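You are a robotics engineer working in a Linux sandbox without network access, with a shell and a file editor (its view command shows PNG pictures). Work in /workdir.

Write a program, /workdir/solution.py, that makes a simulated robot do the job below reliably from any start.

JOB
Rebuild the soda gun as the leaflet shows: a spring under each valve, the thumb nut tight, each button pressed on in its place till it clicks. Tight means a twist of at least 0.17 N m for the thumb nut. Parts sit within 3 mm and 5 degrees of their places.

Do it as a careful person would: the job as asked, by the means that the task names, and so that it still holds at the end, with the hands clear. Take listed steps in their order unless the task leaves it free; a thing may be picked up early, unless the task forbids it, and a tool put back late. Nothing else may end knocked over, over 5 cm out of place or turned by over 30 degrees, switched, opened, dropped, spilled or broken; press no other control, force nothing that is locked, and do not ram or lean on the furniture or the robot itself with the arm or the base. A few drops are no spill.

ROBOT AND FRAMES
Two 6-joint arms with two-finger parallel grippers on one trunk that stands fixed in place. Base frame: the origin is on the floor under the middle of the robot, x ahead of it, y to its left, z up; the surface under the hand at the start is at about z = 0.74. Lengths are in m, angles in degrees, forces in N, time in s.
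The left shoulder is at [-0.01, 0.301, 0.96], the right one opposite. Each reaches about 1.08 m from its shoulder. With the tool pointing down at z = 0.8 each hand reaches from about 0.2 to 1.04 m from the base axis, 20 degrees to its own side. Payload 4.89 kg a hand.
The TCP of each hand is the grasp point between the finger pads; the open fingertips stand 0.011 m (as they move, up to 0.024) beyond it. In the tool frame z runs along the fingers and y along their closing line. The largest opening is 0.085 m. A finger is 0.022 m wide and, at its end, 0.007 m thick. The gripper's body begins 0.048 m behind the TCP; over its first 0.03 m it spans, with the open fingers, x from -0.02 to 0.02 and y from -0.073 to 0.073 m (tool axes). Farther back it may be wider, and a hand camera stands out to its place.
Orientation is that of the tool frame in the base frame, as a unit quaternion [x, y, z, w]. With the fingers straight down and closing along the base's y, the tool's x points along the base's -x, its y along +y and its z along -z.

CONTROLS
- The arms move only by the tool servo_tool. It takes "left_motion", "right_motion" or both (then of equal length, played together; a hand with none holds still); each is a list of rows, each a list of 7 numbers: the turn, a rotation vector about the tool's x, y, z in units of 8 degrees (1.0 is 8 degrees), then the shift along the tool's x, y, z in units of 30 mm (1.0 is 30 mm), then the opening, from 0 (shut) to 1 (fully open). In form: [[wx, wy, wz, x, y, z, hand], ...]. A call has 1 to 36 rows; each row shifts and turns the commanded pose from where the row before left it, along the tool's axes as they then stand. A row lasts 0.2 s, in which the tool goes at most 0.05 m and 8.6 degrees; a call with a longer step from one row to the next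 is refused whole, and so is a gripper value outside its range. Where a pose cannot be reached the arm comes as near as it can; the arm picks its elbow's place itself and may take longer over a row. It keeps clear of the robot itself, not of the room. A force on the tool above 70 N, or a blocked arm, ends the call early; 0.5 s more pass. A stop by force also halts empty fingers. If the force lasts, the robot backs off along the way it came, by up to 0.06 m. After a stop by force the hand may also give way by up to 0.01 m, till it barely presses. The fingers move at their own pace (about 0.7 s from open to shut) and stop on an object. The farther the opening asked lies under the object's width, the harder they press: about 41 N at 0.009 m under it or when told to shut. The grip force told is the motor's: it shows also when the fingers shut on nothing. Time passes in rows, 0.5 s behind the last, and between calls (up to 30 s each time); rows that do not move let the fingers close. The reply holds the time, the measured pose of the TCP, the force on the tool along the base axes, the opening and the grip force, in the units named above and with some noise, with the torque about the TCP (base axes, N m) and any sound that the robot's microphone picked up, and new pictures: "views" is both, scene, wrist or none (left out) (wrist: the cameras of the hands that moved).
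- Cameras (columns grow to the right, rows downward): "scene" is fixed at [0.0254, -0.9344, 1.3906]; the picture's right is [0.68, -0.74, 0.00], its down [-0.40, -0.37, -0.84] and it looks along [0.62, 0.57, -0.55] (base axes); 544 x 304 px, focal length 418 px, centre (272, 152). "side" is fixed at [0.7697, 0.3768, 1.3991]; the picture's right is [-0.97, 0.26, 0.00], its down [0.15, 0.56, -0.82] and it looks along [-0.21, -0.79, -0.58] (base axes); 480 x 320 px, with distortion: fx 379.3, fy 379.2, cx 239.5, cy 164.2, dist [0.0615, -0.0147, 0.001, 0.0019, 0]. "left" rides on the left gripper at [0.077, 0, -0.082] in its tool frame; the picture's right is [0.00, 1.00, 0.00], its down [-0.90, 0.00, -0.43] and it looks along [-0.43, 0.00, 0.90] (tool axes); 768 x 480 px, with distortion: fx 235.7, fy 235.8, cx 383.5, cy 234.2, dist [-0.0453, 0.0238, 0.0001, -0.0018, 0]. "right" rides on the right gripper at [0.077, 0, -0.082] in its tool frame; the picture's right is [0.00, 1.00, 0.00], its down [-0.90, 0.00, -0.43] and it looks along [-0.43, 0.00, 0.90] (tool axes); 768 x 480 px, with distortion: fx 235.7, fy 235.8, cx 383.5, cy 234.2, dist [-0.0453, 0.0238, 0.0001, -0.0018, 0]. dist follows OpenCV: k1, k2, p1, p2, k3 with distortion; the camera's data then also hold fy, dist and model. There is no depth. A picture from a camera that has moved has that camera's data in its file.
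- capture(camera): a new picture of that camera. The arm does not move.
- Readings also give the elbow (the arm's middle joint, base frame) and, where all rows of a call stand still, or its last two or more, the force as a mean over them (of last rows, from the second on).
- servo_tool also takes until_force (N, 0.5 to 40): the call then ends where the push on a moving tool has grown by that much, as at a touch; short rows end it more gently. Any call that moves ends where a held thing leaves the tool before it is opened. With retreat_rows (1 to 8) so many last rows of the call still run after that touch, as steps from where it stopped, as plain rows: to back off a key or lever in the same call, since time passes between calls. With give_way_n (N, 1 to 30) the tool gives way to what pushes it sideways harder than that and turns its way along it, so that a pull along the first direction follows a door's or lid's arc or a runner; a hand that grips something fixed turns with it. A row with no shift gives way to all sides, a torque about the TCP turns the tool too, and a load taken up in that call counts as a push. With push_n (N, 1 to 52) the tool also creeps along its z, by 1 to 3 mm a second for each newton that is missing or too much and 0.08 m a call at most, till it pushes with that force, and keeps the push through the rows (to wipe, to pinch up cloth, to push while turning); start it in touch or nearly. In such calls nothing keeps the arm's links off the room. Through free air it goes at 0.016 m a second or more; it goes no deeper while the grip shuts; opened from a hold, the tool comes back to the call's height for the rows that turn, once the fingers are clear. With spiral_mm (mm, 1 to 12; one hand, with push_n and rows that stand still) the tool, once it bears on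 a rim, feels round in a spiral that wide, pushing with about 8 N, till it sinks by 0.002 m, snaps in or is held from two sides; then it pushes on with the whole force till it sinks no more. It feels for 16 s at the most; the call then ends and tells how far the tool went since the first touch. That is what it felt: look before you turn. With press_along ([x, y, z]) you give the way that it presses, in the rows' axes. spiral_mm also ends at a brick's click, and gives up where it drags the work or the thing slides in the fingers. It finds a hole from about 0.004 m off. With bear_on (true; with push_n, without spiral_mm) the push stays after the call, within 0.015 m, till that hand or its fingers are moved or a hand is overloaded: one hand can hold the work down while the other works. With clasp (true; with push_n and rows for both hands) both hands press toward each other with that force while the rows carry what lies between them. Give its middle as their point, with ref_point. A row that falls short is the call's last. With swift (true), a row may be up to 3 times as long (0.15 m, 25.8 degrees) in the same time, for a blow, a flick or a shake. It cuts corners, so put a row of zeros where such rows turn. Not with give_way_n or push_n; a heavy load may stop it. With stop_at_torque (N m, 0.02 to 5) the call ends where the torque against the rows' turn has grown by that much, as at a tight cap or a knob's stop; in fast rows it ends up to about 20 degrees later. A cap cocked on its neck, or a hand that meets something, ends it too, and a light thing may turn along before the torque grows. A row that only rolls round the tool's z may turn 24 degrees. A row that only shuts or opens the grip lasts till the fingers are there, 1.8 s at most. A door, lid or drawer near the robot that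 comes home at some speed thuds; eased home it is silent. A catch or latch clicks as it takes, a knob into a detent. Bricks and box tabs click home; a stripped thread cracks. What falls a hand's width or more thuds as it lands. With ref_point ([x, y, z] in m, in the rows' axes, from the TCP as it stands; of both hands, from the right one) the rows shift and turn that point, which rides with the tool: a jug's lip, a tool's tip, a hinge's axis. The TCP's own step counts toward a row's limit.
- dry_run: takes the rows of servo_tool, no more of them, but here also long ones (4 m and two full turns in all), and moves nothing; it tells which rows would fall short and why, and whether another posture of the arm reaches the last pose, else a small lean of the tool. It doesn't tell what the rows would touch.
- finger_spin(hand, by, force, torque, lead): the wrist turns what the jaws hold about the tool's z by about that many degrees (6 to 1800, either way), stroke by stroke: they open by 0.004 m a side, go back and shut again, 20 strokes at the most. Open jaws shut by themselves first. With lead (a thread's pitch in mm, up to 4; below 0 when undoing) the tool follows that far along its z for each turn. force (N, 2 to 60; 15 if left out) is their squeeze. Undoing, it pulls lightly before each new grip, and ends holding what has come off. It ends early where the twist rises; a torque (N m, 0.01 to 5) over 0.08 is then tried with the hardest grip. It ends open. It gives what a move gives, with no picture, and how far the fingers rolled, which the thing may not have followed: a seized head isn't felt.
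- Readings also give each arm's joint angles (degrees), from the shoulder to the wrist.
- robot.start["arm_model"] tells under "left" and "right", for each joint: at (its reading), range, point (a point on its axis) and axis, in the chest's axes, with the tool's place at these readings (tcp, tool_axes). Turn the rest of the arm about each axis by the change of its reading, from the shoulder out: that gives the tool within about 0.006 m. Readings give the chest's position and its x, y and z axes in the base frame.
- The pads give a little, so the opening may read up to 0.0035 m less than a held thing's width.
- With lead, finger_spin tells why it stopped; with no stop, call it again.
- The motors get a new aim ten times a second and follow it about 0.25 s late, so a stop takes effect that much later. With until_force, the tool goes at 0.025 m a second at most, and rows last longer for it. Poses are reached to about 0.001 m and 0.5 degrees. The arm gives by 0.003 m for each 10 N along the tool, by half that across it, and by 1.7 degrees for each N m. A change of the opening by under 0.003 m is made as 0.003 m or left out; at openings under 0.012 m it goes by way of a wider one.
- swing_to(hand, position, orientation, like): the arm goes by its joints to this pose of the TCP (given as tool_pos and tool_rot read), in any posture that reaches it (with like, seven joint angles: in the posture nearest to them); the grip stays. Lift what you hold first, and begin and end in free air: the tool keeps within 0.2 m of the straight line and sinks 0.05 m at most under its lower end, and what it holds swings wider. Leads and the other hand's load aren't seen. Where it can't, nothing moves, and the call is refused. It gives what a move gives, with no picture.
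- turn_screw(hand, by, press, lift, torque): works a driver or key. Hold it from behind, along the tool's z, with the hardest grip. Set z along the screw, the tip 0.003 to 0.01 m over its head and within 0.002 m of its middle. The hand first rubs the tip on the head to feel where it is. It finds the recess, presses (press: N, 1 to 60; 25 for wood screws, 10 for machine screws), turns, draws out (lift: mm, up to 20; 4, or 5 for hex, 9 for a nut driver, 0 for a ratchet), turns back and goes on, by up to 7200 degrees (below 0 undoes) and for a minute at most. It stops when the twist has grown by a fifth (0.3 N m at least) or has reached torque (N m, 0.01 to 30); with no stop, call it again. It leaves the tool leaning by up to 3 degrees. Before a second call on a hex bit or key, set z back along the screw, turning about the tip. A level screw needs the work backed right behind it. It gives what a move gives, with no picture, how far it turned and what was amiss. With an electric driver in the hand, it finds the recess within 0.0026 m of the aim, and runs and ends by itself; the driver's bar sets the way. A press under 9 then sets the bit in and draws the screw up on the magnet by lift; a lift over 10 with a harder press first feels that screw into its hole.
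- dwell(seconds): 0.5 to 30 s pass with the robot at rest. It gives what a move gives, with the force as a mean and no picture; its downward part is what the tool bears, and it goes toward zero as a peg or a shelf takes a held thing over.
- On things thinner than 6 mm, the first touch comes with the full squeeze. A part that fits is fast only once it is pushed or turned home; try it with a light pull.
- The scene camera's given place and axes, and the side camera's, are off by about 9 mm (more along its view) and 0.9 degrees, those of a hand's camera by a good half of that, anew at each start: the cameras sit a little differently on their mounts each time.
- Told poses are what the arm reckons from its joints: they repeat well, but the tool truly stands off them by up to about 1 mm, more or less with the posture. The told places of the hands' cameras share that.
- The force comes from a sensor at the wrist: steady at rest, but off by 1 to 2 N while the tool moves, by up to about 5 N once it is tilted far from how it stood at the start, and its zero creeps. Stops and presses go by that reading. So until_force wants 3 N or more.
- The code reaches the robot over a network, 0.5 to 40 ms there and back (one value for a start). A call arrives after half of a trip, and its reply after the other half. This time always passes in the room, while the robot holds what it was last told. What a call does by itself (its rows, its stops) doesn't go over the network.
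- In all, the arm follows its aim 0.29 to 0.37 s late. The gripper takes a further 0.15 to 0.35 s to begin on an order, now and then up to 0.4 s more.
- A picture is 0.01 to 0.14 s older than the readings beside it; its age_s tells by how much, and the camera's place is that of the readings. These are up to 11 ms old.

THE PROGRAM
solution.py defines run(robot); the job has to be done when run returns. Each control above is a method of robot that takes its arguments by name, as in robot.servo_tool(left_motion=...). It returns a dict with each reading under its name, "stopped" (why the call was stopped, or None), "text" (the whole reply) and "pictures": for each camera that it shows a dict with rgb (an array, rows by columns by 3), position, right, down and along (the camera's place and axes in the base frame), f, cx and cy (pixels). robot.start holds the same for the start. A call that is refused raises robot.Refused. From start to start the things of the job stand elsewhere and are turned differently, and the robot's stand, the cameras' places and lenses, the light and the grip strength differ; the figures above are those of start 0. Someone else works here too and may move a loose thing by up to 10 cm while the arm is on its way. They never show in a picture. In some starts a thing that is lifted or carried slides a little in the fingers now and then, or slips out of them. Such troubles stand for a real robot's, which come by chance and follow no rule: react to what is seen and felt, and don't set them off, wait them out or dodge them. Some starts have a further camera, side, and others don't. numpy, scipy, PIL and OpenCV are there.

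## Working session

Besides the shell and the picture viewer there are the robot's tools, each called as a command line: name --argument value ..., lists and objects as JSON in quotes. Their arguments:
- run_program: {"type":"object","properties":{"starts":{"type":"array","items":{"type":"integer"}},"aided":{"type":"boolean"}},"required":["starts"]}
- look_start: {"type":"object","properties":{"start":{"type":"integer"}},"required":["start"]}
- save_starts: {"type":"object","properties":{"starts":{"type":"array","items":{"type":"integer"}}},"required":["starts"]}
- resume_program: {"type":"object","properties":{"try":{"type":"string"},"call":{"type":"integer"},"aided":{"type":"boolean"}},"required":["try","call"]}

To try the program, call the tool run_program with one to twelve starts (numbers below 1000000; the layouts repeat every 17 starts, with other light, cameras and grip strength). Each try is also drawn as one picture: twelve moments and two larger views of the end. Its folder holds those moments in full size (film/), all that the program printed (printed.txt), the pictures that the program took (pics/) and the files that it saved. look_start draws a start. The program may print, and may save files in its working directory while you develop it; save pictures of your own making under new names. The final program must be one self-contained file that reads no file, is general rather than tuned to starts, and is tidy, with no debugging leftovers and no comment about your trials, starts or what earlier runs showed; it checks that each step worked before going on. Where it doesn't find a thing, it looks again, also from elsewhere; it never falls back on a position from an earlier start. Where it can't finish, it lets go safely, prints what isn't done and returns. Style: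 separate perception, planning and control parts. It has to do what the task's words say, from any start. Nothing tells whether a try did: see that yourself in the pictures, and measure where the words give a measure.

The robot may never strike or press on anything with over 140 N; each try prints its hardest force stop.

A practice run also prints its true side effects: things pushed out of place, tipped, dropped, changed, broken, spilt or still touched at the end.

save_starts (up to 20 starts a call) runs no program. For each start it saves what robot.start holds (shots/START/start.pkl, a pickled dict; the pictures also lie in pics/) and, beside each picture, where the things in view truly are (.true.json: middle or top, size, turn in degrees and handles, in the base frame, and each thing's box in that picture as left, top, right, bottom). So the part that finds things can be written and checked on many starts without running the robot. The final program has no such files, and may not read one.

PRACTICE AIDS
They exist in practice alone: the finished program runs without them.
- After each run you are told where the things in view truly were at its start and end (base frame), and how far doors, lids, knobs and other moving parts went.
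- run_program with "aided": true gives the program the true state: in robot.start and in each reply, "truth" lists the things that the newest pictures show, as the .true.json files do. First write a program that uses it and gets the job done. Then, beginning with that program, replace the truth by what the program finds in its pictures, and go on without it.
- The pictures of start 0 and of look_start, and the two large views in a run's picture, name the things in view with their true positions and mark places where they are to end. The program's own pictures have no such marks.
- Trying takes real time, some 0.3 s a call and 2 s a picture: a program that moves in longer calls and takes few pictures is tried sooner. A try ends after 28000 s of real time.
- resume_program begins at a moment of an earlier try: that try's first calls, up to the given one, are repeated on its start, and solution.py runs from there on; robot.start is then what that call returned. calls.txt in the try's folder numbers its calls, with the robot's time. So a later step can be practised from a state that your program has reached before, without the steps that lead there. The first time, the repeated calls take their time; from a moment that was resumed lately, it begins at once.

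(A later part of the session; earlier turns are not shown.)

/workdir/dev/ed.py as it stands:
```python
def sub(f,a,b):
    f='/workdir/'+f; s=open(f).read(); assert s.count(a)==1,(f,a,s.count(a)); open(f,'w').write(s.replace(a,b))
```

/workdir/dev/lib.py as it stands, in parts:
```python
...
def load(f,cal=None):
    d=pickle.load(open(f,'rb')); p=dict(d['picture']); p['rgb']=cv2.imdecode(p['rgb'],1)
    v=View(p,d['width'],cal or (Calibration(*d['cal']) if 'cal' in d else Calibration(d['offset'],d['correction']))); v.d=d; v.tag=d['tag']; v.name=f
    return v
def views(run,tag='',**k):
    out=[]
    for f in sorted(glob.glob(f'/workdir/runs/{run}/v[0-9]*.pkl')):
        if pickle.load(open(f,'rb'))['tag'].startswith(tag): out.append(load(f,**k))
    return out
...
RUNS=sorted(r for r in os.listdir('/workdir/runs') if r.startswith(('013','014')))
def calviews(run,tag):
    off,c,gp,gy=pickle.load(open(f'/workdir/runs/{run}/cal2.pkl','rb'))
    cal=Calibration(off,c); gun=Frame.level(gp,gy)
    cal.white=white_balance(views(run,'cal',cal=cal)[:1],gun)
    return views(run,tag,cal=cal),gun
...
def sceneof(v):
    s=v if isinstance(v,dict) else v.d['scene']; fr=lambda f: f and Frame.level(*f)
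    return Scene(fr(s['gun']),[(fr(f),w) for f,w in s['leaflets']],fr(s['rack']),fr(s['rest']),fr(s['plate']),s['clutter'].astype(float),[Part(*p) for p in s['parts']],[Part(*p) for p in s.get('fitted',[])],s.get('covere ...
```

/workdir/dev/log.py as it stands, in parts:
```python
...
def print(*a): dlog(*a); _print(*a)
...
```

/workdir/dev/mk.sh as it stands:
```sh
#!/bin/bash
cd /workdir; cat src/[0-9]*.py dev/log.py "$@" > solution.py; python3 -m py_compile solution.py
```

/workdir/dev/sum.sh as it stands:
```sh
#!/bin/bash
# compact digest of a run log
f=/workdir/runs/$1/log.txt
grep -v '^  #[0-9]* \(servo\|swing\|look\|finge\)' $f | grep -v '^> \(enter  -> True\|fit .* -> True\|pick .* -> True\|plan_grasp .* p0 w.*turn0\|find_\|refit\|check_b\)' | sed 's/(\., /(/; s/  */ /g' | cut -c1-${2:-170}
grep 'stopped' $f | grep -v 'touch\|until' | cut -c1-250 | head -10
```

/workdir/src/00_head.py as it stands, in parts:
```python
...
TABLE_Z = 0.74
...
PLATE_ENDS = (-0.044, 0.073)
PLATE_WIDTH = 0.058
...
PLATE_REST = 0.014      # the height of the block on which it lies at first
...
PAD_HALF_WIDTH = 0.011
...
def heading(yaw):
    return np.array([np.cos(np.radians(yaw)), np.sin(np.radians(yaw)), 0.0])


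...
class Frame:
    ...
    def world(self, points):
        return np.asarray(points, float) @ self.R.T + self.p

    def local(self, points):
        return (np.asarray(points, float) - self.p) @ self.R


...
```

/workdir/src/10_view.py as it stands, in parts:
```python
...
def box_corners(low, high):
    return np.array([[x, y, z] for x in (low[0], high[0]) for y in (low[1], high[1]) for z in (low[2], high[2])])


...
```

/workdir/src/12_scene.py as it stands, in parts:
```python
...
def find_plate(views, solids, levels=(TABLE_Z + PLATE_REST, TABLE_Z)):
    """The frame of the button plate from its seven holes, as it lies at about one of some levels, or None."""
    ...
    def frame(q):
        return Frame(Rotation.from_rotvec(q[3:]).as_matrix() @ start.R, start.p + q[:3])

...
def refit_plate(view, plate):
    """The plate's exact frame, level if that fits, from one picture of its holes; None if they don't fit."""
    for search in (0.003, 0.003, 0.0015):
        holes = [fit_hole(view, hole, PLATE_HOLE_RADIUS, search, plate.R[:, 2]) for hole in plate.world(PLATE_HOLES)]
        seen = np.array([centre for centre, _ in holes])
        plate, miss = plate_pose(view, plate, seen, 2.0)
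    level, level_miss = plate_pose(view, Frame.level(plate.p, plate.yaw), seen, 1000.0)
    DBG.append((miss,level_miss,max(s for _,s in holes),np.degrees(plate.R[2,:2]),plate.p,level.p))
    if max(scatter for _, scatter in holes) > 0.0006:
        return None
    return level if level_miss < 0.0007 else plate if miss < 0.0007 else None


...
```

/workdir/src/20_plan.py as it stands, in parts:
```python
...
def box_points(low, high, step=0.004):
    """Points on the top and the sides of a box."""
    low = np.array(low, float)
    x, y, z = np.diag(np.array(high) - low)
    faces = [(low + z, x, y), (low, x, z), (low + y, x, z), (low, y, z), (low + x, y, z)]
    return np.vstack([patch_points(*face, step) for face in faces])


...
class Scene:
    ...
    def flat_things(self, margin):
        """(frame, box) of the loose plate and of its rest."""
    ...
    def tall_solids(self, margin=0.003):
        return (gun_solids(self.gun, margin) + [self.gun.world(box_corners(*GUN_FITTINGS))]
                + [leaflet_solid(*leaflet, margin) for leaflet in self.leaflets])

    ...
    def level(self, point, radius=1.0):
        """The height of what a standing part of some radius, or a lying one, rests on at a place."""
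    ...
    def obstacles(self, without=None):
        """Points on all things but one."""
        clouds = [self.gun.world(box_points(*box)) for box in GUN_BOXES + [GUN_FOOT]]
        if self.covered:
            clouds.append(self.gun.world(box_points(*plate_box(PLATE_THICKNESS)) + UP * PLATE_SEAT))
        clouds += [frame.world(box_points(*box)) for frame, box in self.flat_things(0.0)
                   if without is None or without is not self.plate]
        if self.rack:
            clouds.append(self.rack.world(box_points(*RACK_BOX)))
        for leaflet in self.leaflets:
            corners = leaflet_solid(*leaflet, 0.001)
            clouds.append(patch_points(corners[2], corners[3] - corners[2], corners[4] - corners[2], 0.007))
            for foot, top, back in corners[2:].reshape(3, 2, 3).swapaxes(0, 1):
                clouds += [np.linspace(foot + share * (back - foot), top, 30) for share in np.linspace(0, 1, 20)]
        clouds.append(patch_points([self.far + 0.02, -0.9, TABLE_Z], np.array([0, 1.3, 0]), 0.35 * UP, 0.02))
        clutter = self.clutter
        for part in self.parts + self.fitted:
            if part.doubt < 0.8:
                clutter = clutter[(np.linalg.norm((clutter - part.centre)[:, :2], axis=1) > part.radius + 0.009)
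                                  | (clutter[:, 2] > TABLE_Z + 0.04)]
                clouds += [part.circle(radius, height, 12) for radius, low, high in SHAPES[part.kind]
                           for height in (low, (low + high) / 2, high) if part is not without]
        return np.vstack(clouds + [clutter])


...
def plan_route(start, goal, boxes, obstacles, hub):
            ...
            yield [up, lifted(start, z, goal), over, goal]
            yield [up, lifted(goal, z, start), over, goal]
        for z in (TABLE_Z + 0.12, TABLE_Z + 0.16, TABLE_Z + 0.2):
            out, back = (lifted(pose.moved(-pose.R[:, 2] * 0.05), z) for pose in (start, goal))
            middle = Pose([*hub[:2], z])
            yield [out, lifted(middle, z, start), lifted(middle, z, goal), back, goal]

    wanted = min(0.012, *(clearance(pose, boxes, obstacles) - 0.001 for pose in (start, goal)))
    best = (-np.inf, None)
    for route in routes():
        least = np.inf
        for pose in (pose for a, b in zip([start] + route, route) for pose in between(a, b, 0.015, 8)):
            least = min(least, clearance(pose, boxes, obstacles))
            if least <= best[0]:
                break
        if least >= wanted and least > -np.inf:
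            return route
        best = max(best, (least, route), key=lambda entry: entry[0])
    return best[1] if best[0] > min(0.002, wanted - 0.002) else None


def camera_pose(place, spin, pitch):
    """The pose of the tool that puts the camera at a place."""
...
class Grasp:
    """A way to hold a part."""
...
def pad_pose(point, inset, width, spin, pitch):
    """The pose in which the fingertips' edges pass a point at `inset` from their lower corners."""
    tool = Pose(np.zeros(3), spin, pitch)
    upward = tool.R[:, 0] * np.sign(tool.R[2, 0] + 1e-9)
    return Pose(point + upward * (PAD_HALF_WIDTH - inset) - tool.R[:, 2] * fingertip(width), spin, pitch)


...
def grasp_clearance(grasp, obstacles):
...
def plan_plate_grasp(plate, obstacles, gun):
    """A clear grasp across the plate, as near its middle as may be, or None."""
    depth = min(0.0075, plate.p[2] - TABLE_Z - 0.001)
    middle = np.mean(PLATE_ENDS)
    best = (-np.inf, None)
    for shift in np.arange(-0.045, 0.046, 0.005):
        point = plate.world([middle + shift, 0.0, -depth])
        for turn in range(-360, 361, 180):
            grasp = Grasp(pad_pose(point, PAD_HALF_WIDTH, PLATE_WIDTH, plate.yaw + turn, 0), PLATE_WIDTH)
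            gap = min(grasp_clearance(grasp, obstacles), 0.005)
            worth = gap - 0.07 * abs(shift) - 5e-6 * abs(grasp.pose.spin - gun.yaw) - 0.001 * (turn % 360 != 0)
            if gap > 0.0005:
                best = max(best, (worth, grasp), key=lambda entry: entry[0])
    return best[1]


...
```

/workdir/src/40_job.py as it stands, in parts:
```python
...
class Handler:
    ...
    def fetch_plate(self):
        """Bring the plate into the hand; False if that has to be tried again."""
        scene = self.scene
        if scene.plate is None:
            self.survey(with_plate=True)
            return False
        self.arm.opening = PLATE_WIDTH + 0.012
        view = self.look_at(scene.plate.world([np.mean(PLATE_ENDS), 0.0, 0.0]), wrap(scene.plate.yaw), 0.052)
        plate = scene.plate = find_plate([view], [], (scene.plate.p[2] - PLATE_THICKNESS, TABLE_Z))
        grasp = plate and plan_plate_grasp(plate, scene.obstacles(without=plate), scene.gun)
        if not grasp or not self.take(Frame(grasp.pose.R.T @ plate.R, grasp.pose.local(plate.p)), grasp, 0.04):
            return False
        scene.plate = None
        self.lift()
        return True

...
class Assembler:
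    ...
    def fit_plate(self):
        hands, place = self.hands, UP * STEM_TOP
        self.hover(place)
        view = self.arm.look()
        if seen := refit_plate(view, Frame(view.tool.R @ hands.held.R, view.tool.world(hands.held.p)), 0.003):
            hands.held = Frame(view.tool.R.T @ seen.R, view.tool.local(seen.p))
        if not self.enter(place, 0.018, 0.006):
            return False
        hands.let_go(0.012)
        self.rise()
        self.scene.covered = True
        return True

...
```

```bash
cd /workdir && cat > /tmp/e.py <<'EOF'
exec(open('/workdir/dev/ed.py').read())
sub('src/12_scene.py','''    DBG.append((miss,level_miss,max(s for _,s in holes),np.degrees(plate.R[2,:2]),plate.p,level.p))
    if max(scatter for _, scatter in holes) > 0.0006:
        return None
    return level if level_miss < 0.0007 else plate if miss < 0.0007 else None''','''    if max(scatter for _, scatter in holes) > 0.0002:
        return None
    return level if level_miss < 0.00035 else plate if miss < 0.00035 else None''')
sub('src/40_job.py','view.tool.world(hands.held.p)), 0.003):','view.tool.world(hands.held.p))):')
sub('src/20_plan.py','''        clouds += [frame.world(box_points(*box)) for frame, box in self.flat_things(0.0)
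                   if without is None or without is not self.plate]
''','''        clouds += [frame.world(box_points(*box)) for frame, box in self.flat_things(0.0) if frame is not without]
''')
sub('src/20_plan.py','''    depth = min(0.0075, plate.p[2] - TABLE_Z - 0.001)
    middle = np.mean(PLATE_ENDS)
    best = (-np.inf, None)
    for shift in np.arange(-0.045, 0.046, 0.005):
        point = plate.world([middle + shift, 0.0, -depth])
        for turn in range(-360, 361, 180):
            grasp = Grasp(pad_pose(point, PAD_HALF_WIDTH, PLATE_WIDTH, plate.yaw + turn, 0), PLATE_WIDTH)
            gap = min(grasp_clearance(grasp, obstacles), 0.005)
            worth = gap - 0.07 * abs(shift) - 5e-6 * abs(grasp.pose.spin - gun.yaw) - 0.001 * (turn % 360 != 0)
            if gap > 0.0005:
                best = max(best, (worth, grasp), key=lambda entry: entry[0])
    return best[1]''','''    best = (-np.inf, None)
    for shift, turn in product(np.arange(-0.045, 0.046, 0.005), range(-360, 361, 180)):
        along, spin = np.mean(PLATE_ENDS) + shift, plate.yaw + turn
        corners = plate.world(box_corners((along - PAD_HALF_WIDTH, -PLATE_WIDTH / 2, 0.0),
                                          (along + PAD_HALF_WIDTH, PLATE_WIDTH / 2, 0.0)))
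        depth = min(0.0075, corners[:, 2].min() - TABLE_Z - 0.001)
        pitch = np.degrees(np.arcsin(plate.R[:, 2] @ heading(spin)))
        grasp = Grasp(pad_pose(plate.world([along, 0.0, -depth]), PAD_HALF_WIDTH, PLATE_WIDTH, spin, pitch),
                      PLATE_WIDTH)
        gap = min(grasp_clearance(grasp, obstacles), 0.005)
        worth = gap - 0.07 * abs(shift) - 5e-6 * abs(spin - gun.yaw) - 0.001 * (turn % 360 != 0)
        if gap > 0.0005:
            best = max(best, (worth, grasp), key=lambda entry: entry[0])
    return best[1]''')
sub('src/40_job.py','''        grasp = plate and plan_plate_grasp(''','''        if plate and plate.R[2, 2] > 0.999 and plate.p[2] > TABLE_Z + PLATE_REST:
            scene.rest = plate
        grasp = plate and plan_plate_grasp(''')
EOF
python3 /tmp/e.py && cat dev/lib.py | head -60 && sed -i 's/ | .\.join(.*flush=True); DBG.clear()/XX/' /dev/null; cat > dev/w8.py <<'EOF'
exec(open('/workdir/dev/lib.py').read())
def show(tag,p,sc=None):
    g=None
    if p and sc:
        sc.plate=p
        if p.R[2,2]>0.999 and p.p[2]>0.754: sc.rest=p
        g=plan_plate_grasp(p,sc.obstacles(without=p),sc.gun)
    print(tag,p and p.world([0.0145,0,-0.0025]).round(4),p and np.degrees(p.R[2,:2]).round(1),g and (p.local(g.pose.p).round(4),round(g.pose.spin),round(g.pose.pitch,1),(g.pose.R.T@p.R)[:,2].round(3)),flush=True)
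if sys.argv[1]=='0':
  for run in ('015_start3','016_start0','016_start1','016_start4','016_start5','020_start23','021_start2'):
    for v in views(run,'f'):
        if v.tag.startswith('fetch_plate') or v.tag.startswith('fit_plate'):
            held=v.opening<0.06
            show(run+v.name[-8:-4],find_plate([v],[],(v.tool.p[2]-0.0165,) if held else (0.754,0.74)),None if held else sceneof(v))
  vs=views('021_start2','survey'); vs=[v for v in vs if int(v.name[-8:-4])>300 and int(v.name[-8:-4])<480]
  groups=[];
  for v in vs:
    n=int(v.name[-8:-4])
    if groups and n-int(groups[-1][-1].name[-8:-4])<=3 and len(groups[-1])<(15,9,15)[(len(groups)+1)%3-1+1 if 0 else [1,0,2][(len(groups)+2)%3]]: groups[-1].append(v)
    else: groups.append([v])
  for g in groups: show('survey %d %s'%(len(g),g[0].name[-8:-4]),find_plate(g,sceneof(g[0]).tall_solids()),sceneof(g[0]))
else:
  for r in RUNS:
    vs,gun=calviews(r,'surv'); sc=sceneof(pickle.load(open(f'runs/{r}/scene2.pkl','rb')))
    old=sc.plate.world([0.0145,0,-0.0025]).round(4)
    p=find_plate(vs[:9],sc.tall_solids()); show(r[-4:]+' old %s'%old,p,sc)
EOF
(python3 dev/w8.py 0 > /tmp/a0 2>&1 & python3 dev/w8.py 1 > /tmp/a1 2>&1; wait; cat /tmp/a0 /tmp/a1)
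```

```text
import glob,os,sys,pickle,json
exec(''.join(open(f).read() for f in sorted(glob.glob('/workdir/src/[0-9]*.py'))))
np.set_printoptions(precision=4,suppress=True,linewidth=200)
def startview(s,side='right'):
    d=pickle.load(open(f'/workdir/shots/{s}/start.pkl','rb'))
    return View(d['pictures'][side],0.085,Calibration())
def truth(s):
    th={}
    for f in glob.glob(f'/workdir/shots/{s%17}/pics/*.true.json'):
        for t in json.load(open(f))['things']: th[(t['name'],tuple(t['centre']))]=t
    return [th[k] for k in sorted(th)]
def disp(im,g=0.7): return (255*(np.clip(im,0,255)/255.)**g).astype(np.uint8)[...,::-1].copy()
def tile(ims,cols,f):
    h=max(i.shape[0] for i in ims); w=max(i.shape[1] for i in ims)
    ims=[cv2.copyMakeBorder(i if i.ndim==3 else cv2.cvtColor(i,cv2.COLOR_GRAY2BGR),0,h-i.shape[0]+2,0,w-i.shape[1]+2,0) for i in ims]
    while len(ims)%cols: ims.append(ims[0]*0)
    cv2.imwrite(f,np.vstack([np.hstack(ims[i:i+cols]) for i in range(0,len(ims),cols)]))
def load(f,cal=None):
    d=pickle.load(open(f,'rb')); p=dict(d['picture']); p['rgb']=cv2.imdecode(p['rgb'],1)
    v=View(p,d['width'],cal or (Calibration(*d['cal']) if 'cal' in d else Calibration(d['offset'],d['correction']))); v.d=d; v.tag=d['tag']; v.name=f
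    return v
def views(run,tag='',**k):
    out=[]
    for f in sorted(glob.glob(f'/workdir/runs/{run}/v[0-9]*.pkl')):
        if pickle.load(open(f,'rb'))['tag'].startswith(tag): out.append(load(f,**k))
    return out
def crop(v,p,half=50,scale=3,g=0.7):
    u=np.round(v.project(np.array(p,float))).astype(int); im=cv2.copyMakeBorder(disp(v.rgb,g),400,400,400,400,0)
    u=np.clip(u,-300,[1060,780])+400
    return cv2.resize(im[u[1]-half:u[1]+half,u[0]-half:u[0]+half][::-1,::-1],None,fx=scale,fy=scale,interpolation=cv2.INTER_CUBIC)
RUNS=sorted(r for r in os.listdir('/workdir/runs') if r.startswith(('013','014')))
def calviews(run,tag):
    off,c,gp,gy=pickle.load(open(f'/workdir/runs/{run}/cal2.pkl','rb'))
    cal=Calibration(off,c); gun=Frame.level(gp,gy)
    cal.white=white_balance(views(run,'cal',cal=cal)[:1],gun)
    return views(run,tag,cal=cal),gun
def runtruth(run):
    out=[]
    for f in sorted(glob.glob(f'/workdir/runs/{run}/v[0-9]*.pkl')):
        for t in pickle.load(open(f,'rb')).get('truth') or []:
            if not any(o['name']==t['name'] and np.linalg.norm(np.array(o['centre'])-t['centre'])<0.006 for o in out): out.append(t)
    return out
def runscene(run):
    lf,rk,pl=pickle.load(open(f'/workdir/runs/{run}/scene.pkl','rb'))
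    return [(Frame.level(p,y),w) for p,y,w in lf],Frame.level(*rk),Frame.level(*pl)
NAME={'valve spring':'spring','valve spool':'spool','thumb nut':'nut'}
def tname(t): return NAME.get(t['name'],t['name'].split()[0])
def sceneof(v):
    s=v if isinstance(v,dict) else v.d['scene']; fr=lambda f: f and Frame.level(*f)
    return Scene(fr(s['gun']),[(fr(f),w) for f,w in s['leaflets']],fr(s['rack']),fr(s['rest']),fr(s['plate']),s['clutter'].astype(float),[Part(*p) for p in s['parts']],[Part(*p) for p in s.get('fitted',[])],s.get('covered',False))
015_start30171 [ 0.6967 -0.1504  0.7552] [0. 0.] (array([0.0395, 0.    , 0.0116]), 7, -0.0, array([-0., -0., -1.]))
015_start30177 [ 0.6898 -0.2834  0.8639] [0. 0.] None
016_start00182 [ 0.7177 -0.1104  0.7554] [-0.  0.] (array([0.0145, 0.    , 0.0116]), 5, 0.0, array([-0., -0., -1.]))
016_start00188 [ 0.6892 -0.2834  0.8641] [0. 0.] None
016_start10182 [ 0.6891 -0.0648  0.7554] [-0.  0.] (array([0.0145, 0.    , 0.0116]), 0, 0.0, array([-0., -0., -1.]))
016_start10188 [ 0.6896 -0.2328  0.8641] [-0. -0.] None
016_start50172 None None None
020_start230247 [ 0.8356 -0.0785  0.756 ] [ 0. -0.] (array([ 0.0145, -0.    ,  0.0116]), 5, -0.0, array([-0.,  0., -1.]))
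020_start230253 [ 0.8412 -0.2324  0.8614] [0. 0.] None
021_start20289 [ 0.7286 -0.0572  0.7555] [0. 0.] (array([-0.0305,  0.    ,  0.0116]), 5, -0.0, array([-0., -0., -1.]))
021_start20353 [ 0.7843 -0.041   0.7536] [-11.5   0.1] (array([0.0245, 0.    , 0.0116]), 6, 11.6, array([-0.   , -0.002, -1.   ]))
021_start20386 [ 0.7845 -0.041   0.7538] [-11.5  -0.3] (array([ 0.0245, -0.0001,  0.0116]), 6, 11.6, array([-0.   ,  0.005, -1.   ]))
021_start20439 [ 0.7845 -0.0408  0.7535] [-11.4  -0.2] (array([ 0.0545, -0.0001,  0.0144]), 6, 11.5, array([-0.   ,  0.003, -1.   ]))
survey 9 0303 [ 0.7843 -0.0406  0.7531] [-11.4   0.3] (array([0.0295, 0.0001, 0.0116]), 6, 11.5, array([-0.   , -0.006, -1.   ]))
survey 15 0322 [ 0.7841 -0.0408  0.7528] [-10.8   0.5] (array([0.0245, 0.0002, 0.0116]), 6, 10.9, array([-0.   , -0.008, -1.   ]))
survey 15 0356 [ 0.7842 -0.041   0.7538] [-11.5  -0.6] (array([ 0.0245, -0.0002,  0.0116]), 6, 11.6, array([-0.   ,  0.011, -1.   ]))
survey 9 0389 [ 0.784  -0.0403  0.7536] [-11.4   0.1] (array([0.0545, 0.    , 0.0142]), 6, 11.4, array([-0.   , -0.002, -1.   ]))
survey 15 0409 [ 0.7841 -0.0409  0.7528] [-11.1   0.3] (array([0.0595, 0.0001, 0.0158]), 6, 11.2, array([-0.   , -0.005, -1.   ]))
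survey 9 0453 [ 0.784  -0.0407  0.7542] [-11.5   0.2] (array([0.0545, 0.0001, 0.0138]), 6, 11.5, array([-0.   , -0.004, -1.   ]))
1020 old [ 0.718  -0.1102  0.7558] [ 0.718  -0.1102  0.7559] [-0. -0.] (array([ 0.0145, -0.    ,  0.0116]), 5, 0.0, array([-0.,  0., -1.]))
1021 old [ 0.6893 -0.0648  0.7561] [ 0.6893 -0.0647  0.756 ] [0. 0.] (array([0.0145, 0.    , 0.0116]), 0, -0.0, array([-0., -0., -1.]))
1022 old [ 0.7278 -0.0567  0.7559] [ 0.7278 -0.0568  0.7562] [-0. -0.] (array([-0.0305, -0.    ,  0.0116]), 4, 0.0, array([ 0.,  0., -1.]))
1023 old [ 0.6959 -0.1507  0.7556] [ 0.6959 -0.1507  0.7557] [-0.  0.] (array([0.0395, 0.    , 0.0116]), 7, 0.0, array([-0., -0., -1.]))
1024 old [ 0.7725 -0.0102  0.7559] [ 0.7725 -0.0102  0.7559] [0. 0.] (array([0.0145, 0.    , 0.0116]), -4, -0.0, array([-0., -0., -1.]))
1025 old [ 0.8335 -0.1057  0.7556] [ 0.8335 -0.1057  0.7556] [0. 0.] (array([0.0395, 0.    , 0.0116]), -9, -0.0, array([-0., -0., -1.]))
1026 old [ 0.8354 -0.0784  0.7556] [ 0.8354 -0.0784  0.7554] [-0.  0.] (array([0.0145, 0.    , 0.0116]), 5, 0.0, array([ 0., -0., -1.]))
1027 old [ 0.8635 -0.052   0.7554] [ 0.8635 -0.052   0.7554] [ 0. -0.] (array([ 0.0145, -0.    ,  0.0116]), -24, -0.0, array([ 0.,  0., -1.]))
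1028 old [ 0.7812 -0.0107  0.7557] [ 0.7812 -0.0107  0.7557] [ 0. -0.] (array([ 0.0145, -0.    ,  0.0116]), 13, -0.0, array([ 0.,  0., -1.]))
1029 old [ 0.7223 -0.1425  0.7553] [ 0.7223 -0.1425  0.7553] [-0. -0.] (array([ 0.0145, -0.    ,  0.0116]), 26, 0.0, array([-0.,  0., -1.]))
1030 old [ 0.6813 -0.1254  0.7561] [ 0.6813 -0.1254  0.7561] [ 0. -0.] (array([ 0.0145, -0.    ,  0.0116]), 29, -0.0, array([ 0.,  0., -1.]))
1031 old [0.7646 0.0085 0.7559] [0.7646 0.0085 0.7559] [ 0. -0.] (array([ 0.0145, -0.    ,  0.0116]), -21, -0.0, array([ 0.,  0., -1.]))
1032 old [ 0.7653 -0.0092  0.7553] [ 0.7653 -0.0092  0.7553] [-0.  0.] (array([0.0145, 0.    , 0.0116]), 7, 0.0, array([-0., -0., -1.]))
1033 old [ 0.8956 -0.1814  0.7554] [ 0.8956 -0.1814  0.7551] [-0.  0.] (array([0.0145, 0.    , 0.0116]), 7, 0.0, array([ 0., -0., -1.]))
1034 old [ 0.7286 -0.1709  0.7553] [ 0.7286 -0.1709  0.7553] [-0. -0.] (array([ 0.0145, -0.    ,  0.0116]), -20, 0.0, array([ 0.,  0., -1.]))
1035 old [ 0.7115 -0.0235  0.756 ] [ 0.7115 -0.0235  0.7561] [-0.  0.] (array([0.0145, 0.    , 0.0116]), -7, 0.0, array([-0., -0., -1.]))
1036 old [ 0.8167 -0.006   0.7561] [ 0.8167 -0.006   0.7561] [ 0. -0.] (array([ 0.0145, -0.    ,  0.0116]), 5, -0.0, array([-0.,  0., -1.]))sed: couldn't edit /dev/null: not a regular file
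```

```bash
cd /workdir && dev/sum.sh 016_start5 | grep -i -n "plate" | head; dev/mk.sh
```

```text
51:EXC fit_plate Setback the plate has gone
54:> fit_plate (.) -> False 40.7s
56:> fit_plate (.) -> False 20.9s
58:> fit_plate (.) -> False 34.4s
60:> fit_plate (.) -> False 39.0s
62:> fit_plate (.) -> False 21.9s
63:Stopped: the button plate would not go in place. Not done: button plate, thumb nut, red button, yellow button, white button, orange button, green button, blue button.
```

run_program --starts '[3407,3408]'

```text
start 3407: the program ran to its end; ended at 772 s after 290 calls; force stops 0; side effects: none; picture: runs/022_start3407/film.png
truly, at the start (base frame, m): valve spring middle [0.766, -0.297, 0.748], turned 84.0 degrees; valve spool middle [0.761, -0.115, 0.754], turned -75.0 degrees; valve spool middle [0.623, -0.483, 0.754], turned 143.0 degrees; valve spring middle [0.593, -0.085, 0.748], turned 125.0 degrees; valve spool middle [0.73, -0.011, 0.754], turned 84.0 degrees; valve spool middle [0.801, -0.655, 0.754], turned -13.0 degrees; valve spring middle [0.694, -0.49, 0.748], turned 176.0 degrees; valve spool middle [0.646, -0.567, 0.754], turned 7.0 degrees; button plate middle [0.866, -0.052, 0.756], turned -24.0 degrees; thumb nut middle [0.82, -0.537, 0.748], turned 60.0 degrees; white push button middle [0.581, -0.12, 0.747], turned 40.0 degrees; yellow push button middle [0.925, -0.433, 0.747], turned -161.0 degrees; red push button middle [0.735, -0.452, 0.747], turned -111.0 degrees; blue push button middle [0.932, -0.563, 0.747], turned 177.0 degrees; green push button middle [0.86, -0.488, 0.747], turned -62.0 degrees; orange push button middle [0.605, -0.57, 0.747], turned -130.0 degrees
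truly, at the end (base frame, m): valve spring middle [0.855, -0.193, 0.805], turned 165.0 degrees; valve spool middle [0.855, -0.193, 0.827], turned -74.0 degrees; valve spool middle [0.855, -0.245, 0.827], turned 142.0 degrees; valve spring middle [0.854, -0.245, 0.805], turned 136.0 degrees; valve spool middle [0.827, -0.219, 0.827], turned 83.0 degrees; valve spool middle [0.827, -0.245, 0.827], turned -13.0 degrees; valve spring middle [0.855, -0.22, 0.805], turned 151.0 degrees; valve spool middle [0.854, -0.219, 0.827], turned 6.0 degrees; button plate middle [0.84, -0.234, 0.828], turned -90.0 degrees; thumb nut middle [0.84, -0.28, 0.839], turned 34.0 degrees; white push button middle [0.854, -0.192, 0.838], turned 39.0 degrees; yellow push button middle [0.854, -0.218, 0.838], turned 169.0 degrees; red push button middle [0.854, -0.244, 0.838], turned -112.0 degrees; blue push button middle [0.826, -0.192, 0.838], turned 176.0 degrees; green push button middle [0.826, -0.218, 0.838], turned -62.0 degrees; orange push button middle [0.826, -0.244, 0.838], turned -130.0 degrees

start 3408: the program ran to its end; ended at 877 s after 348 calls; force stops 0; side effects: none; picture: runs/022_start3408/film.png
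truly, at the start (base frame, m): valve spring middle [0.714, -0.181, 0.748], turned -105.0 degrees; valve spool middle [0.875, -0.131, 0.754], turned -113.0 degrees; valve spring middle [0.717, -0.078, 0.748], turned -59.0 degrees; valve spool middle [0.895, -0.184, 0.754], turned 72.0 degrees; valve spring middle [0.689, -0.393, 0.748], turned 107.0 degrees; valve spool middle [0.554, -0.143, 0.754], turned 31.0 degrees; valve spring middle [0.622, -0.007, 0.748], turned -44.0 degrees; valve spool middle [0.535, -0.358, 0.754], turned -19.0 degrees; valve spring middle [0.54, -0.315, 0.748], turned 153.0 degrees; valve spool middle [0.518, -0.27, 0.754], turned 163.0 degrees; valve spring middle [0.589, 0.014, 0.748], turned 73.0 degrees; valve spool middle [0.647, -0.394, 0.754], turned -146.0 degrees; button plate middle [0.782, -0.01, 0.756], turned 13.0 degrees; thumb nut middle [0.753, -0.534, 0.748], turned -170.0 degrees; white push button middle [0.826, -0.413, 0.747], turned -73.0 degrees; yellow push button middle [0.861, -0.273, 0.747], turned -51.0 degrees
truly, at the end (base frame, m): valve spring middle [0.777, -0.169, 0.805], turned 164.0 degrees; valve spool middle [0.776, -0.194, 0.827], turned -72.0 degrees; valve spring middle [0.776, -0.142, 0.805], turned -50.0 degrees; valve spool middle [0.776, -0.169, 0.827], turned 72.0 degrees; valve spring middle [0.804, -0.169, 0.805], turned 101.0 degrees; valve spool middle [0.804, -0.169, 0.827], turned 31.0 degrees; valve spring middle [0.777, -0.194, 0.805], turned -33.0 degrees; valve spool middle [0.804, -0.195, 0.827], turned -19.0 degrees; valve spring middle [0.804, -0.195, 0.805], turned 160.0 degrees; valve spool middle [0.776, -0.143, 0.827], turned 163.0 degrees; valve spring middle [0.805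, -0.143, 0.805], turned 72.0 degrees; valve spool middle [0.805, -0.143, 0.827], turned -146.0 degrees; button plate middle [0.791, -0.184, 0.828], turned -90.0 degrees; thumb nut middle [0.79, -0.23, 0.839], turned 168.0 degrees; white push button middle [0.805, -0.142, 0.838], turned -73.0 degrees; yellow push button middle [0.805, -0.168, 0.838], turned -142.0 degrees
```

```bash
cd /workdir; for r in 022_start3407 022_start3408; do echo == $r; dev/sum.sh $r 150 | grep -v "^> inspect.*-> [a-z]*\[.*\] 0\.[6-9]" | head -60; cat runs/$r/printed.txt | tail -5; done
```

```text
== 022_start3407
> calibrate -> ([ 0.0052 -0.0006 0.0016 -0.0012 0.0004 0.0079], [ 0.8397 -0.2184 0.825 ] y-89.9, 0.0886) 2.2s
> survey (.) -> None 33.2s
> bore_signs -> (0.99860173, 0.32529762) 0.0s
> bore_signs -> (0.6414156, 0.42742223) 0.0s
> bore_signs -> (0.81180847, 0.19759507) 0.0s
> bore_signs -> (0.5040577, 0.19907673) 0.0s
> bore_signs -> (1.0747743, 0.19992873) 0.0s
> bore_signs -> (0.5577774, 0.111293994) 0.0s
> bore_signs -> (0.9796287, 2.5472631) 0.0s
> bore_signs -> (0.803028, 2.2224789) 0.0s
> bore_signs -> (0.89759046, 1.5012856) 0.0s
> bore_signs -> (0.9019494, 1.8995574) 0.0s
> bore_signs -> (0.7774488, 1.7055788) 0.0s
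> bore_signs -> (0.9215527, 1.5382462) 0.0s
> plan_plate_grasp -> Grasp([ 0.8646 -0.0516 0.7698] s-24 p0 w0.058 turn0) 0.4s
> fetch_plate (.) -> True 1.8s
> touch -> 0.0216 0.0s
> inspect (yellow[0.6389 0.1678 0.747 ] 0.71) -> None 8.3s
END calls 290 clock 772 real 1431 cpu 87
  #197 finge {'by': 1800, 'force': 15, 'torque': 0.28, 'lead': np.float64(1.0)} t563.7 p[0.8398, -0.2798, 0.8614] F[-0.8, 0.3, -0.2] w0.0351 f0 {'stopped': 'the twist at the wrist rose to the torque asked for', 'fingers rolled': 320.0, 'strokes': 4}
== 022_start3408
> calibrate -> ([-0.0085 0.0098 0.0033 -0.001 0.0037 -0.0035], [ 0.7899 -0.1685 0.825 ] y-89.9, 0.1374) 2.0s
> survey (.) -> None 33.4s
> bore_signs -> (1.0099494, 0.31400514) 0.0s
> bore_signs -> (1.0598847, 0.25359786) 0.0s
> bore_signs -> (0.9121329, 0.16987984) 0.0s
> bore_signs -> (0.8024471, 0.14045072) 0.0s
> bore_signs -> (0.29013577, 0.16621554) 0.0s
> bore_signs -> (0.4708777, 0.11651633) 0.0s
> bore_signs -> (0.9848345, 2.7006679) 0.0s
> bore_signs -> (0.9797193, 2.3514822) 0.0s
> bore_signs -> (1.0137463, 1.6330622) 0.0s
> bore_signs -> (0.9601489, 2.048542) 0.0s
> bore_signs -> (0.96454334, 1.8289897) 0.0s
> bore_signs -> (0.94572234, 1.6037711) 0.0s
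> plan_plate_grasp -> Grasp([ 0.7807 -0.0108 0.7697] s13 p-0 w0.058 turn0) 0.2s
> fetch_plate (.) -> True 1.6s
EXC pick Setback the held thing has left the fingers
EXC fit Setback the held thing has left the fingers
> survey (.) -> None 22.8s
> plan_grasp -> Grasp([ 0.7306 -0.5581 0.7667] s51 p-40 w0.025 turn90) 0.0s
> put_away (.) -> None 0.1s
> touch -> 0.0209 0.0s
END calls 348 clock 877 real 1654 cpu 111
  #193 servo4  t406.7 p[0.7533, -0.5335, 0.8093] F[0.0, -0.2, 0.3] w0.0000 f20 {'stopped': 'stopped in row 4 (right hand): the held thing left the tool; the commanded pose is now the measured one'}
  #266 finge {'by': 1800, 'force': 15, 'torque': 0.28, 'lead': np.float64(1.0)} t706.2 p[0.7903, -0.23, 0.8613] F[-0.3, -0.3, 1.0] w0.0356 f0 {'stopped': 'the twist at the wrist rose to the torque asked for', 'fingers rolled': 320.0, 'strokes': 4}
```

View /workdir/runs/022_start3408/film.png

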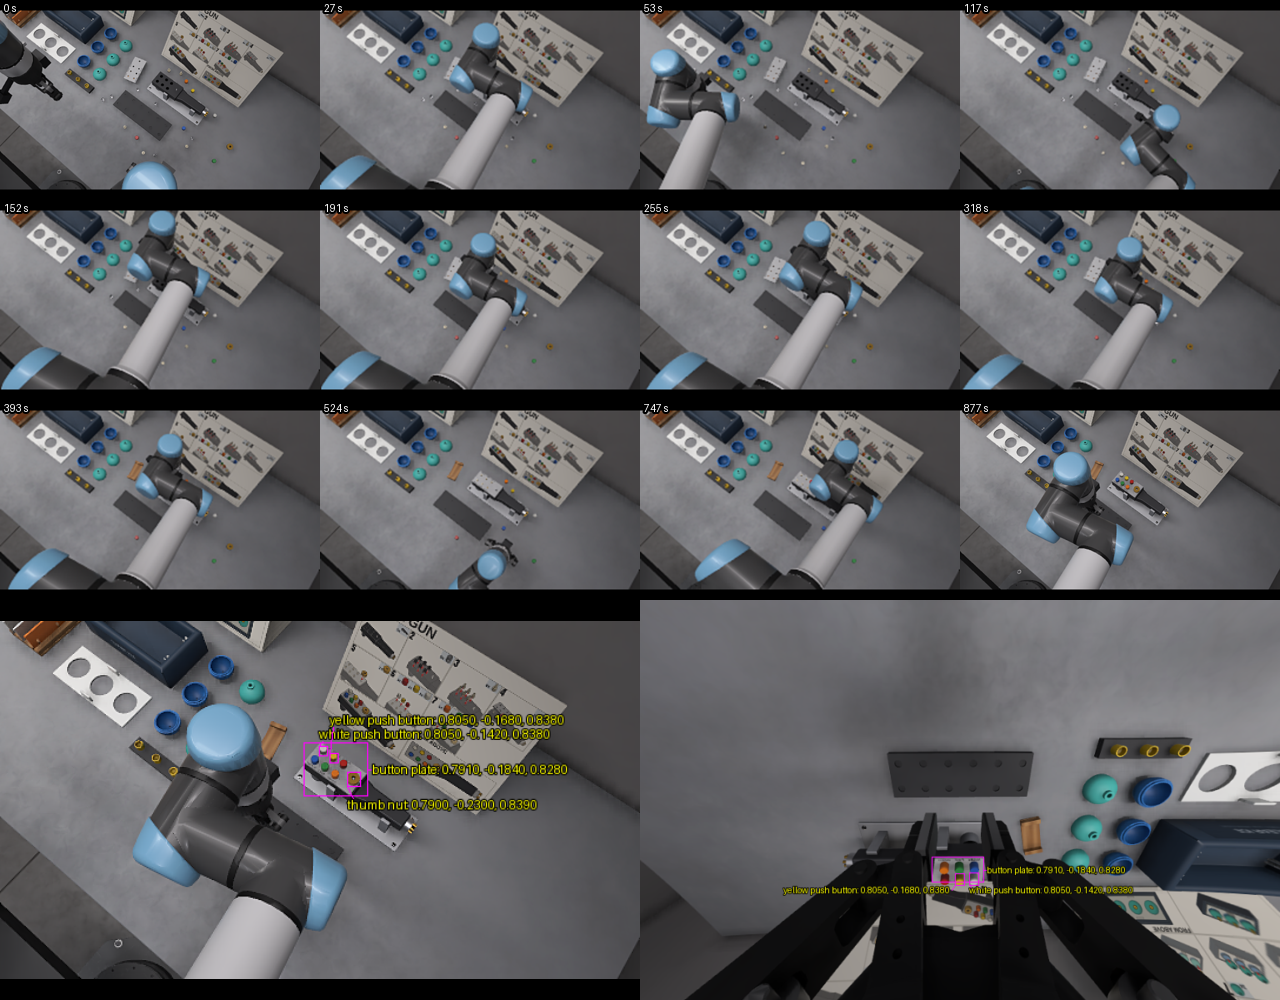

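run_program --starts '[3402,3404,3405,3409]'

```text
start 3402: the program ran to its end; ended at 1100 s after 426 calls; force stops 0; side effects: none; picture: runs/023_start3402/film.png
truly, at the start (base frame, m): valve spring middle [0.86, -0.068, 0.748], turned 126.0 degrees; valve spool middle [0.604, 0.0, 0.754], turned -68.0 degrees; valve spring middle [0.454, -0.175, 0.748], turned -74.0 degrees; valve spool middle [0.805, -0.15, 0.754], turned -83.0 degrees; valve spring middle [0.656, -0.181, 0.748], turned -153.0 degrees; valve spool middle [0.645, -0.454, 0.754], turned -165.0 degrees; valve spring middle [0.932, -0.071, 0.748], turned -63.0 degrees; valve spool middle [0.68, -0.237, 0.754], turned 129.0 degrees; valve spring middle [0.684, -0.615, 0.748], turned 81.0 degrees; valve spool middle [0.402, -0.105, 0.754], turned -165.0 degrees; valve spring middle [0.713, -0.484, 0.748], turned 32.0 degrees; valve spool middle [0.65, -0.515, 0.754], turned 15.0 degrees; button plate middle [0.729, -0.057, 0.756], turned 4.0 degrees; thumb nut middle [0.513, -0.248, 0.748], turned -5.0 degrees; white push button middle [0.568, -0.419, 0.747], turned 127.0 degrees; yellow push button middle [0.585, -0.501, 0.747], turned -91.0 degrees
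truly, at the end (base frame, m): valve spring middle [0.727, -0.168, 0.805], turned 135.0 degrees; valve spool middle [0.727, -0.194, 0.827], turned -68.0 degrees; valve spring middle [0.754, -0.194, 0.805], turned -80.0 degrees; valve spool middle [0.727, -0.168, 0.827], turned -3.0 degrees; valve spring middle [0.754, -0.142, 0.805], turned 147.0 degrees; valve spool middle [0.754, -0.194, 0.827], turned -167.0 degrees; valve spring middle [0.754, -0.169, 0.805], turned -87.0 degrees; valve spool middle [0.755, -0.143, 0.827], turned -151.0 degrees; valve spring middle [0.726, -0.142, 0.805], turned 82.0 degrees; valve spool middle [0.726, -0.142, 0.827], turned -179.0 degrees; valve spring middle [0.727, -0.194, 0.805], turned 59.0 degrees; valve spool middle [0.754, -0.168, 0.827], turned 13.0 degrees; button plate middle [0.74, -0.184, 0.828], turned -90.0 degrees; thumb nut middle [0.74, -0.229, 0.839], turned -99.0 degrees; white push button middle [0.754, -0.142, 0.838], turned 126.0 degrees; yellow push button middle [0.754, -0.168, 0.838], turned -91.0 degrees

start 3404: the program ran to its end; ended at 1097 s after 427 calls; force stops 0; side effects: none; picture: runs/023_start3404/film.png
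truly, at the start (base frame, m): valve spring middle [0.687, -0.061, 0.748], turned 116.0 degrees; valve spool middle [0.532, -0.155, 0.754], turned 58.0 degrees; valve spring middle [0.842, -0.219, 0.748], turned -158.0 degrees; valve spool middle [0.797, -0.425, 0.754], turned -71.0 degrees; valve spring middle [0.666, 0.044, 0.748], turned -112.0 degrees; valve spool middle [0.444, -0.062, 0.754], turned 175.0 degrees; valve spring middle [0.804, -0.336, 0.748], turned 140.0 degrees; valve spool middle [0.585, -0.295, 0.762], turned 108.0 degrees; valve spring middle [0.505, -0.416, 0.748], turned 157.0 degrees; valve spool middle [0.846, -0.109, 0.754], turned 4.0 degrees; valve spring middle [0.539, 0.01, 0.748], turned 20.0 degrees; valve spool middle [0.842, -0.343, 0.754], turned 105.0 degrees; button plate middle [0.772, -0.009, 0.756], turned -4.0 degrees; thumb nut middle [0.575, -0.461, 0.748], turned 40.0 degrees; white push button middle [0.839, -0.295, 0.747], turned 20.0 degrees; yellow push button middle [0.429, -0.157, 0.747], turned 175.0 degrees
truly, at the end (base frame, m): valve spring middle [0.754, -0.143, 0.805], turned 103.0 degrees; valve spool middle [0.754, -0.169, 0.827], turned -32.0 degrees; valve spring middle [0.726, -0.142, 0.805], turned 175.0 degrees; valve spool middle [0.726, -0.168, 0.827], turned -83.0 degrees; valve spring middle [0.727, -0.169, 0.805], turned -114.0 degrees; valve spool middle [0.754, -0.195, 0.827], turned 174.0 degrees; valve spring middle [0.726, -0.194, 0.805], turned 45.0 degrees; valve spool middle [0.726, -0.143, 0.827], turned -175.0 degrees; valve spring middle [0.755, -0.194, 0.805], turned 159.0 degrees; valve spool middle [0.726, -0.194, 0.827], turned 4.0 degrees; valve spring middle [0.754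, -0.169, 0.805], turned 13.0 degrees; valve spool middle [0.754, -0.143, 0.827], turned 105.0 degrees; button plate middle [0.74, -0.184, 0.828], turned -90.0 degrees; thumb nut middle [0.74, -0.23, 0.839], turned 2.0 degrees; white push button middle [0.755, -0.142, 0.838], turned 20.0 degrees; yellow push button middle [0.754, -0.168, 0.838], turned 175.0 degrees

start 3405: the program ran to its end; ended at 874 s after 338 calls; force stops 0; side effects: none; picture: runs/023_start3405/film.png
truly, at the start (base frame, m): valve spring middle [0.715, -0.116, 0.748], turned 137.0 degrees; valve spool middle [0.499, -0.267, 0.754], turned -75.0 degrees; valve spring middle [0.495, -0.169, 0.748], turned -39.0 degrees; valve spool middle [0.795, -0.491, 0.754], turned -174.0 degrees; valve spring middle [0.659, -0.036, 0.748], turned -133.0 degrees; valve spool middle [0.706, -0.387, 0.754], turned -110.0 degrees; valve spring middle [0.669, -0.481, 0.748], turned 97.0 degrees; valve spool middle [0.879, -0.185, 0.754], turned 175.0 degrees; valve spring middle [0.695, -0.422, 0.748], turned 59.0 degrees; valve spool middle [0.583, -0.375, 0.754], turned -104.0 degrees; valve spring middle [0.565, -0.136, 0.748], turned 131.0 degrees; valve spool middle [0.544, -0.504, 0.754], turned -51.0 degrees; button plate middle [0.835, -0.105, 0.756], turned -9.0 degrees; thumb nut middle [0.839, -0.526, 0.748], turned -138.0 degrees; white push button middle [0.881, -0.421, 0.747], turned -108.0 degrees; yellow push button middle [0.861, -0.263, 0.747], turned -24.0 degrees
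truly, at the end (base frame, m): valve spring middle [0.777, -0.194, 0.805], turned 73.0 degrees; valve spool middle [0.804, -0.245, 0.827], turned -75.0 degrees; valve spring middle [0.804, -0.245, 0.805], turned -47.0 degrees; valve spool middle [0.776, -0.219, 0.827], turned -174.0 degrees; valve spring middle [0.776, -0.219, 0.805], turned -136.0 degrees; valve spool middle [0.776, -0.245, 0.827], turned -61.0 degrees; valve spring middle [0.805, -0.194, 0.805], turned 106.0 degrees; valve spool middle [0.777, -0.193, 0.827], turned -146.0 degrees; valve spring middle [0.777, -0.245, 0.805], turned 86.0 degrees; valve spool middle [0.805, -0.193, 0.827], turned -104.0 degrees; valve spring middle [0.805, -0.219, 0.805], turned -153.0 degrees; valve spool middle [0.805, -0.219, 0.827], turned -51.0 degrees; button plate middle [0.79, -0.234, 0.828], turned -90.0 degrees; thumb nut middle [0.79, -0.28, 0.839], turned -165.0 degrees; white push button middle [0.804, -0.192, 0.838], turned -168.0 degrees; yellow push button middle [0.804, -0.218, 0.838], turned -95.0 degrees

start 3409: the program ran to its end; ended at 796 s after 298 calls; force stops 0; side effects: none; picture: runs/023_start3409/film.png
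truly, at the start (base frame, m): valve spring middle [0.546, -0.11, 0.748], turned -144.0 degrees; valve spool middle [0.444, -0.315, 0.754], turned 63.0 degrees; valve spring middle [0.767, -0.221, 0.748], turned 124.0 degrees; valve spool middle [0.812, -0.259, 0.754], turned 51.0 degrees; valve spring middle [0.833, -0.546, 0.748], turned 74.0 degrees; valve spool middle [0.479, -0.304, 0.754], turned -27.0 degrees; valve spring middle [0.667, -0.39, 0.748], turned 108.0 degrees; valve spool middle [0.557, -0.158, 0.754], turned -69.0 degrees; valve spring middle [0.534, -0.552, 0.748], turned 168.0 degrees; valve spool middle [0.677, -0.231, 0.754], turned 167.0 degrees; valve spring middle [0.685, -0.553, 0.748], turned -32.0 degrees; valve spool middle [0.662, -0.346, 0.754], turned 57.0 degrees; button plate middle [0.722, -0.142, 0.756], turned 26.0 degrees; thumb nut middle [0.7, -0.651, 0.748], turned -72.0 degrees; white push button middle [0.833, -0.337, 0.747], turned 72.0 degrees; yellow push button middle [0.462, -0.363, 0.747], turned -46.0 degrees
truly, at the end (base frame, m): valve spring middle [0.755, -0.319, 0.805], turned -136.0 degrees; valve spool middle [0.754, -0.345, 0.827], turned 63.0 degrees; valve spring middle [0.727, -0.319, 0.805], turned 134.0 degrees; valve spring middle [0.727, -0.293, 0.805], turned 35.0 degrees; valve spool middle [0.754, -0.319, 0.827], turned -28.0 degrees; valve spring middle [0.755, -0.293, 0.805], turned 171.0 degrees; valve spool middle [0.754, -0.293, 0.827], turned -72.0 degrees; valve spring middle [0.755, -0.345, 0.805], turned 169.0 degrees; valve spool middle [0.727, -0.319, 0.827], turned 167.0 degrees; valve spring middle [0.726, -0.345, 0.805], turned -18.0 degrees; valve spool middle [0.726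, -0.345, 0.827], turned 127.0 degrees; button plate middle [0.741, -0.334, 0.828], turned -90.0 degrees; thumb nut middle [0.74, -0.38, 0.839], turned -97.0 degrees; white push button middle [0.754, -0.293, 0.839], turned 133.0 degrees; yellow push button middle [0.755, -0.319, 0.839], turned -45.0 degrees; red push button middle [0.754, -0.345, 0.839], turned -160.0 degrees
```

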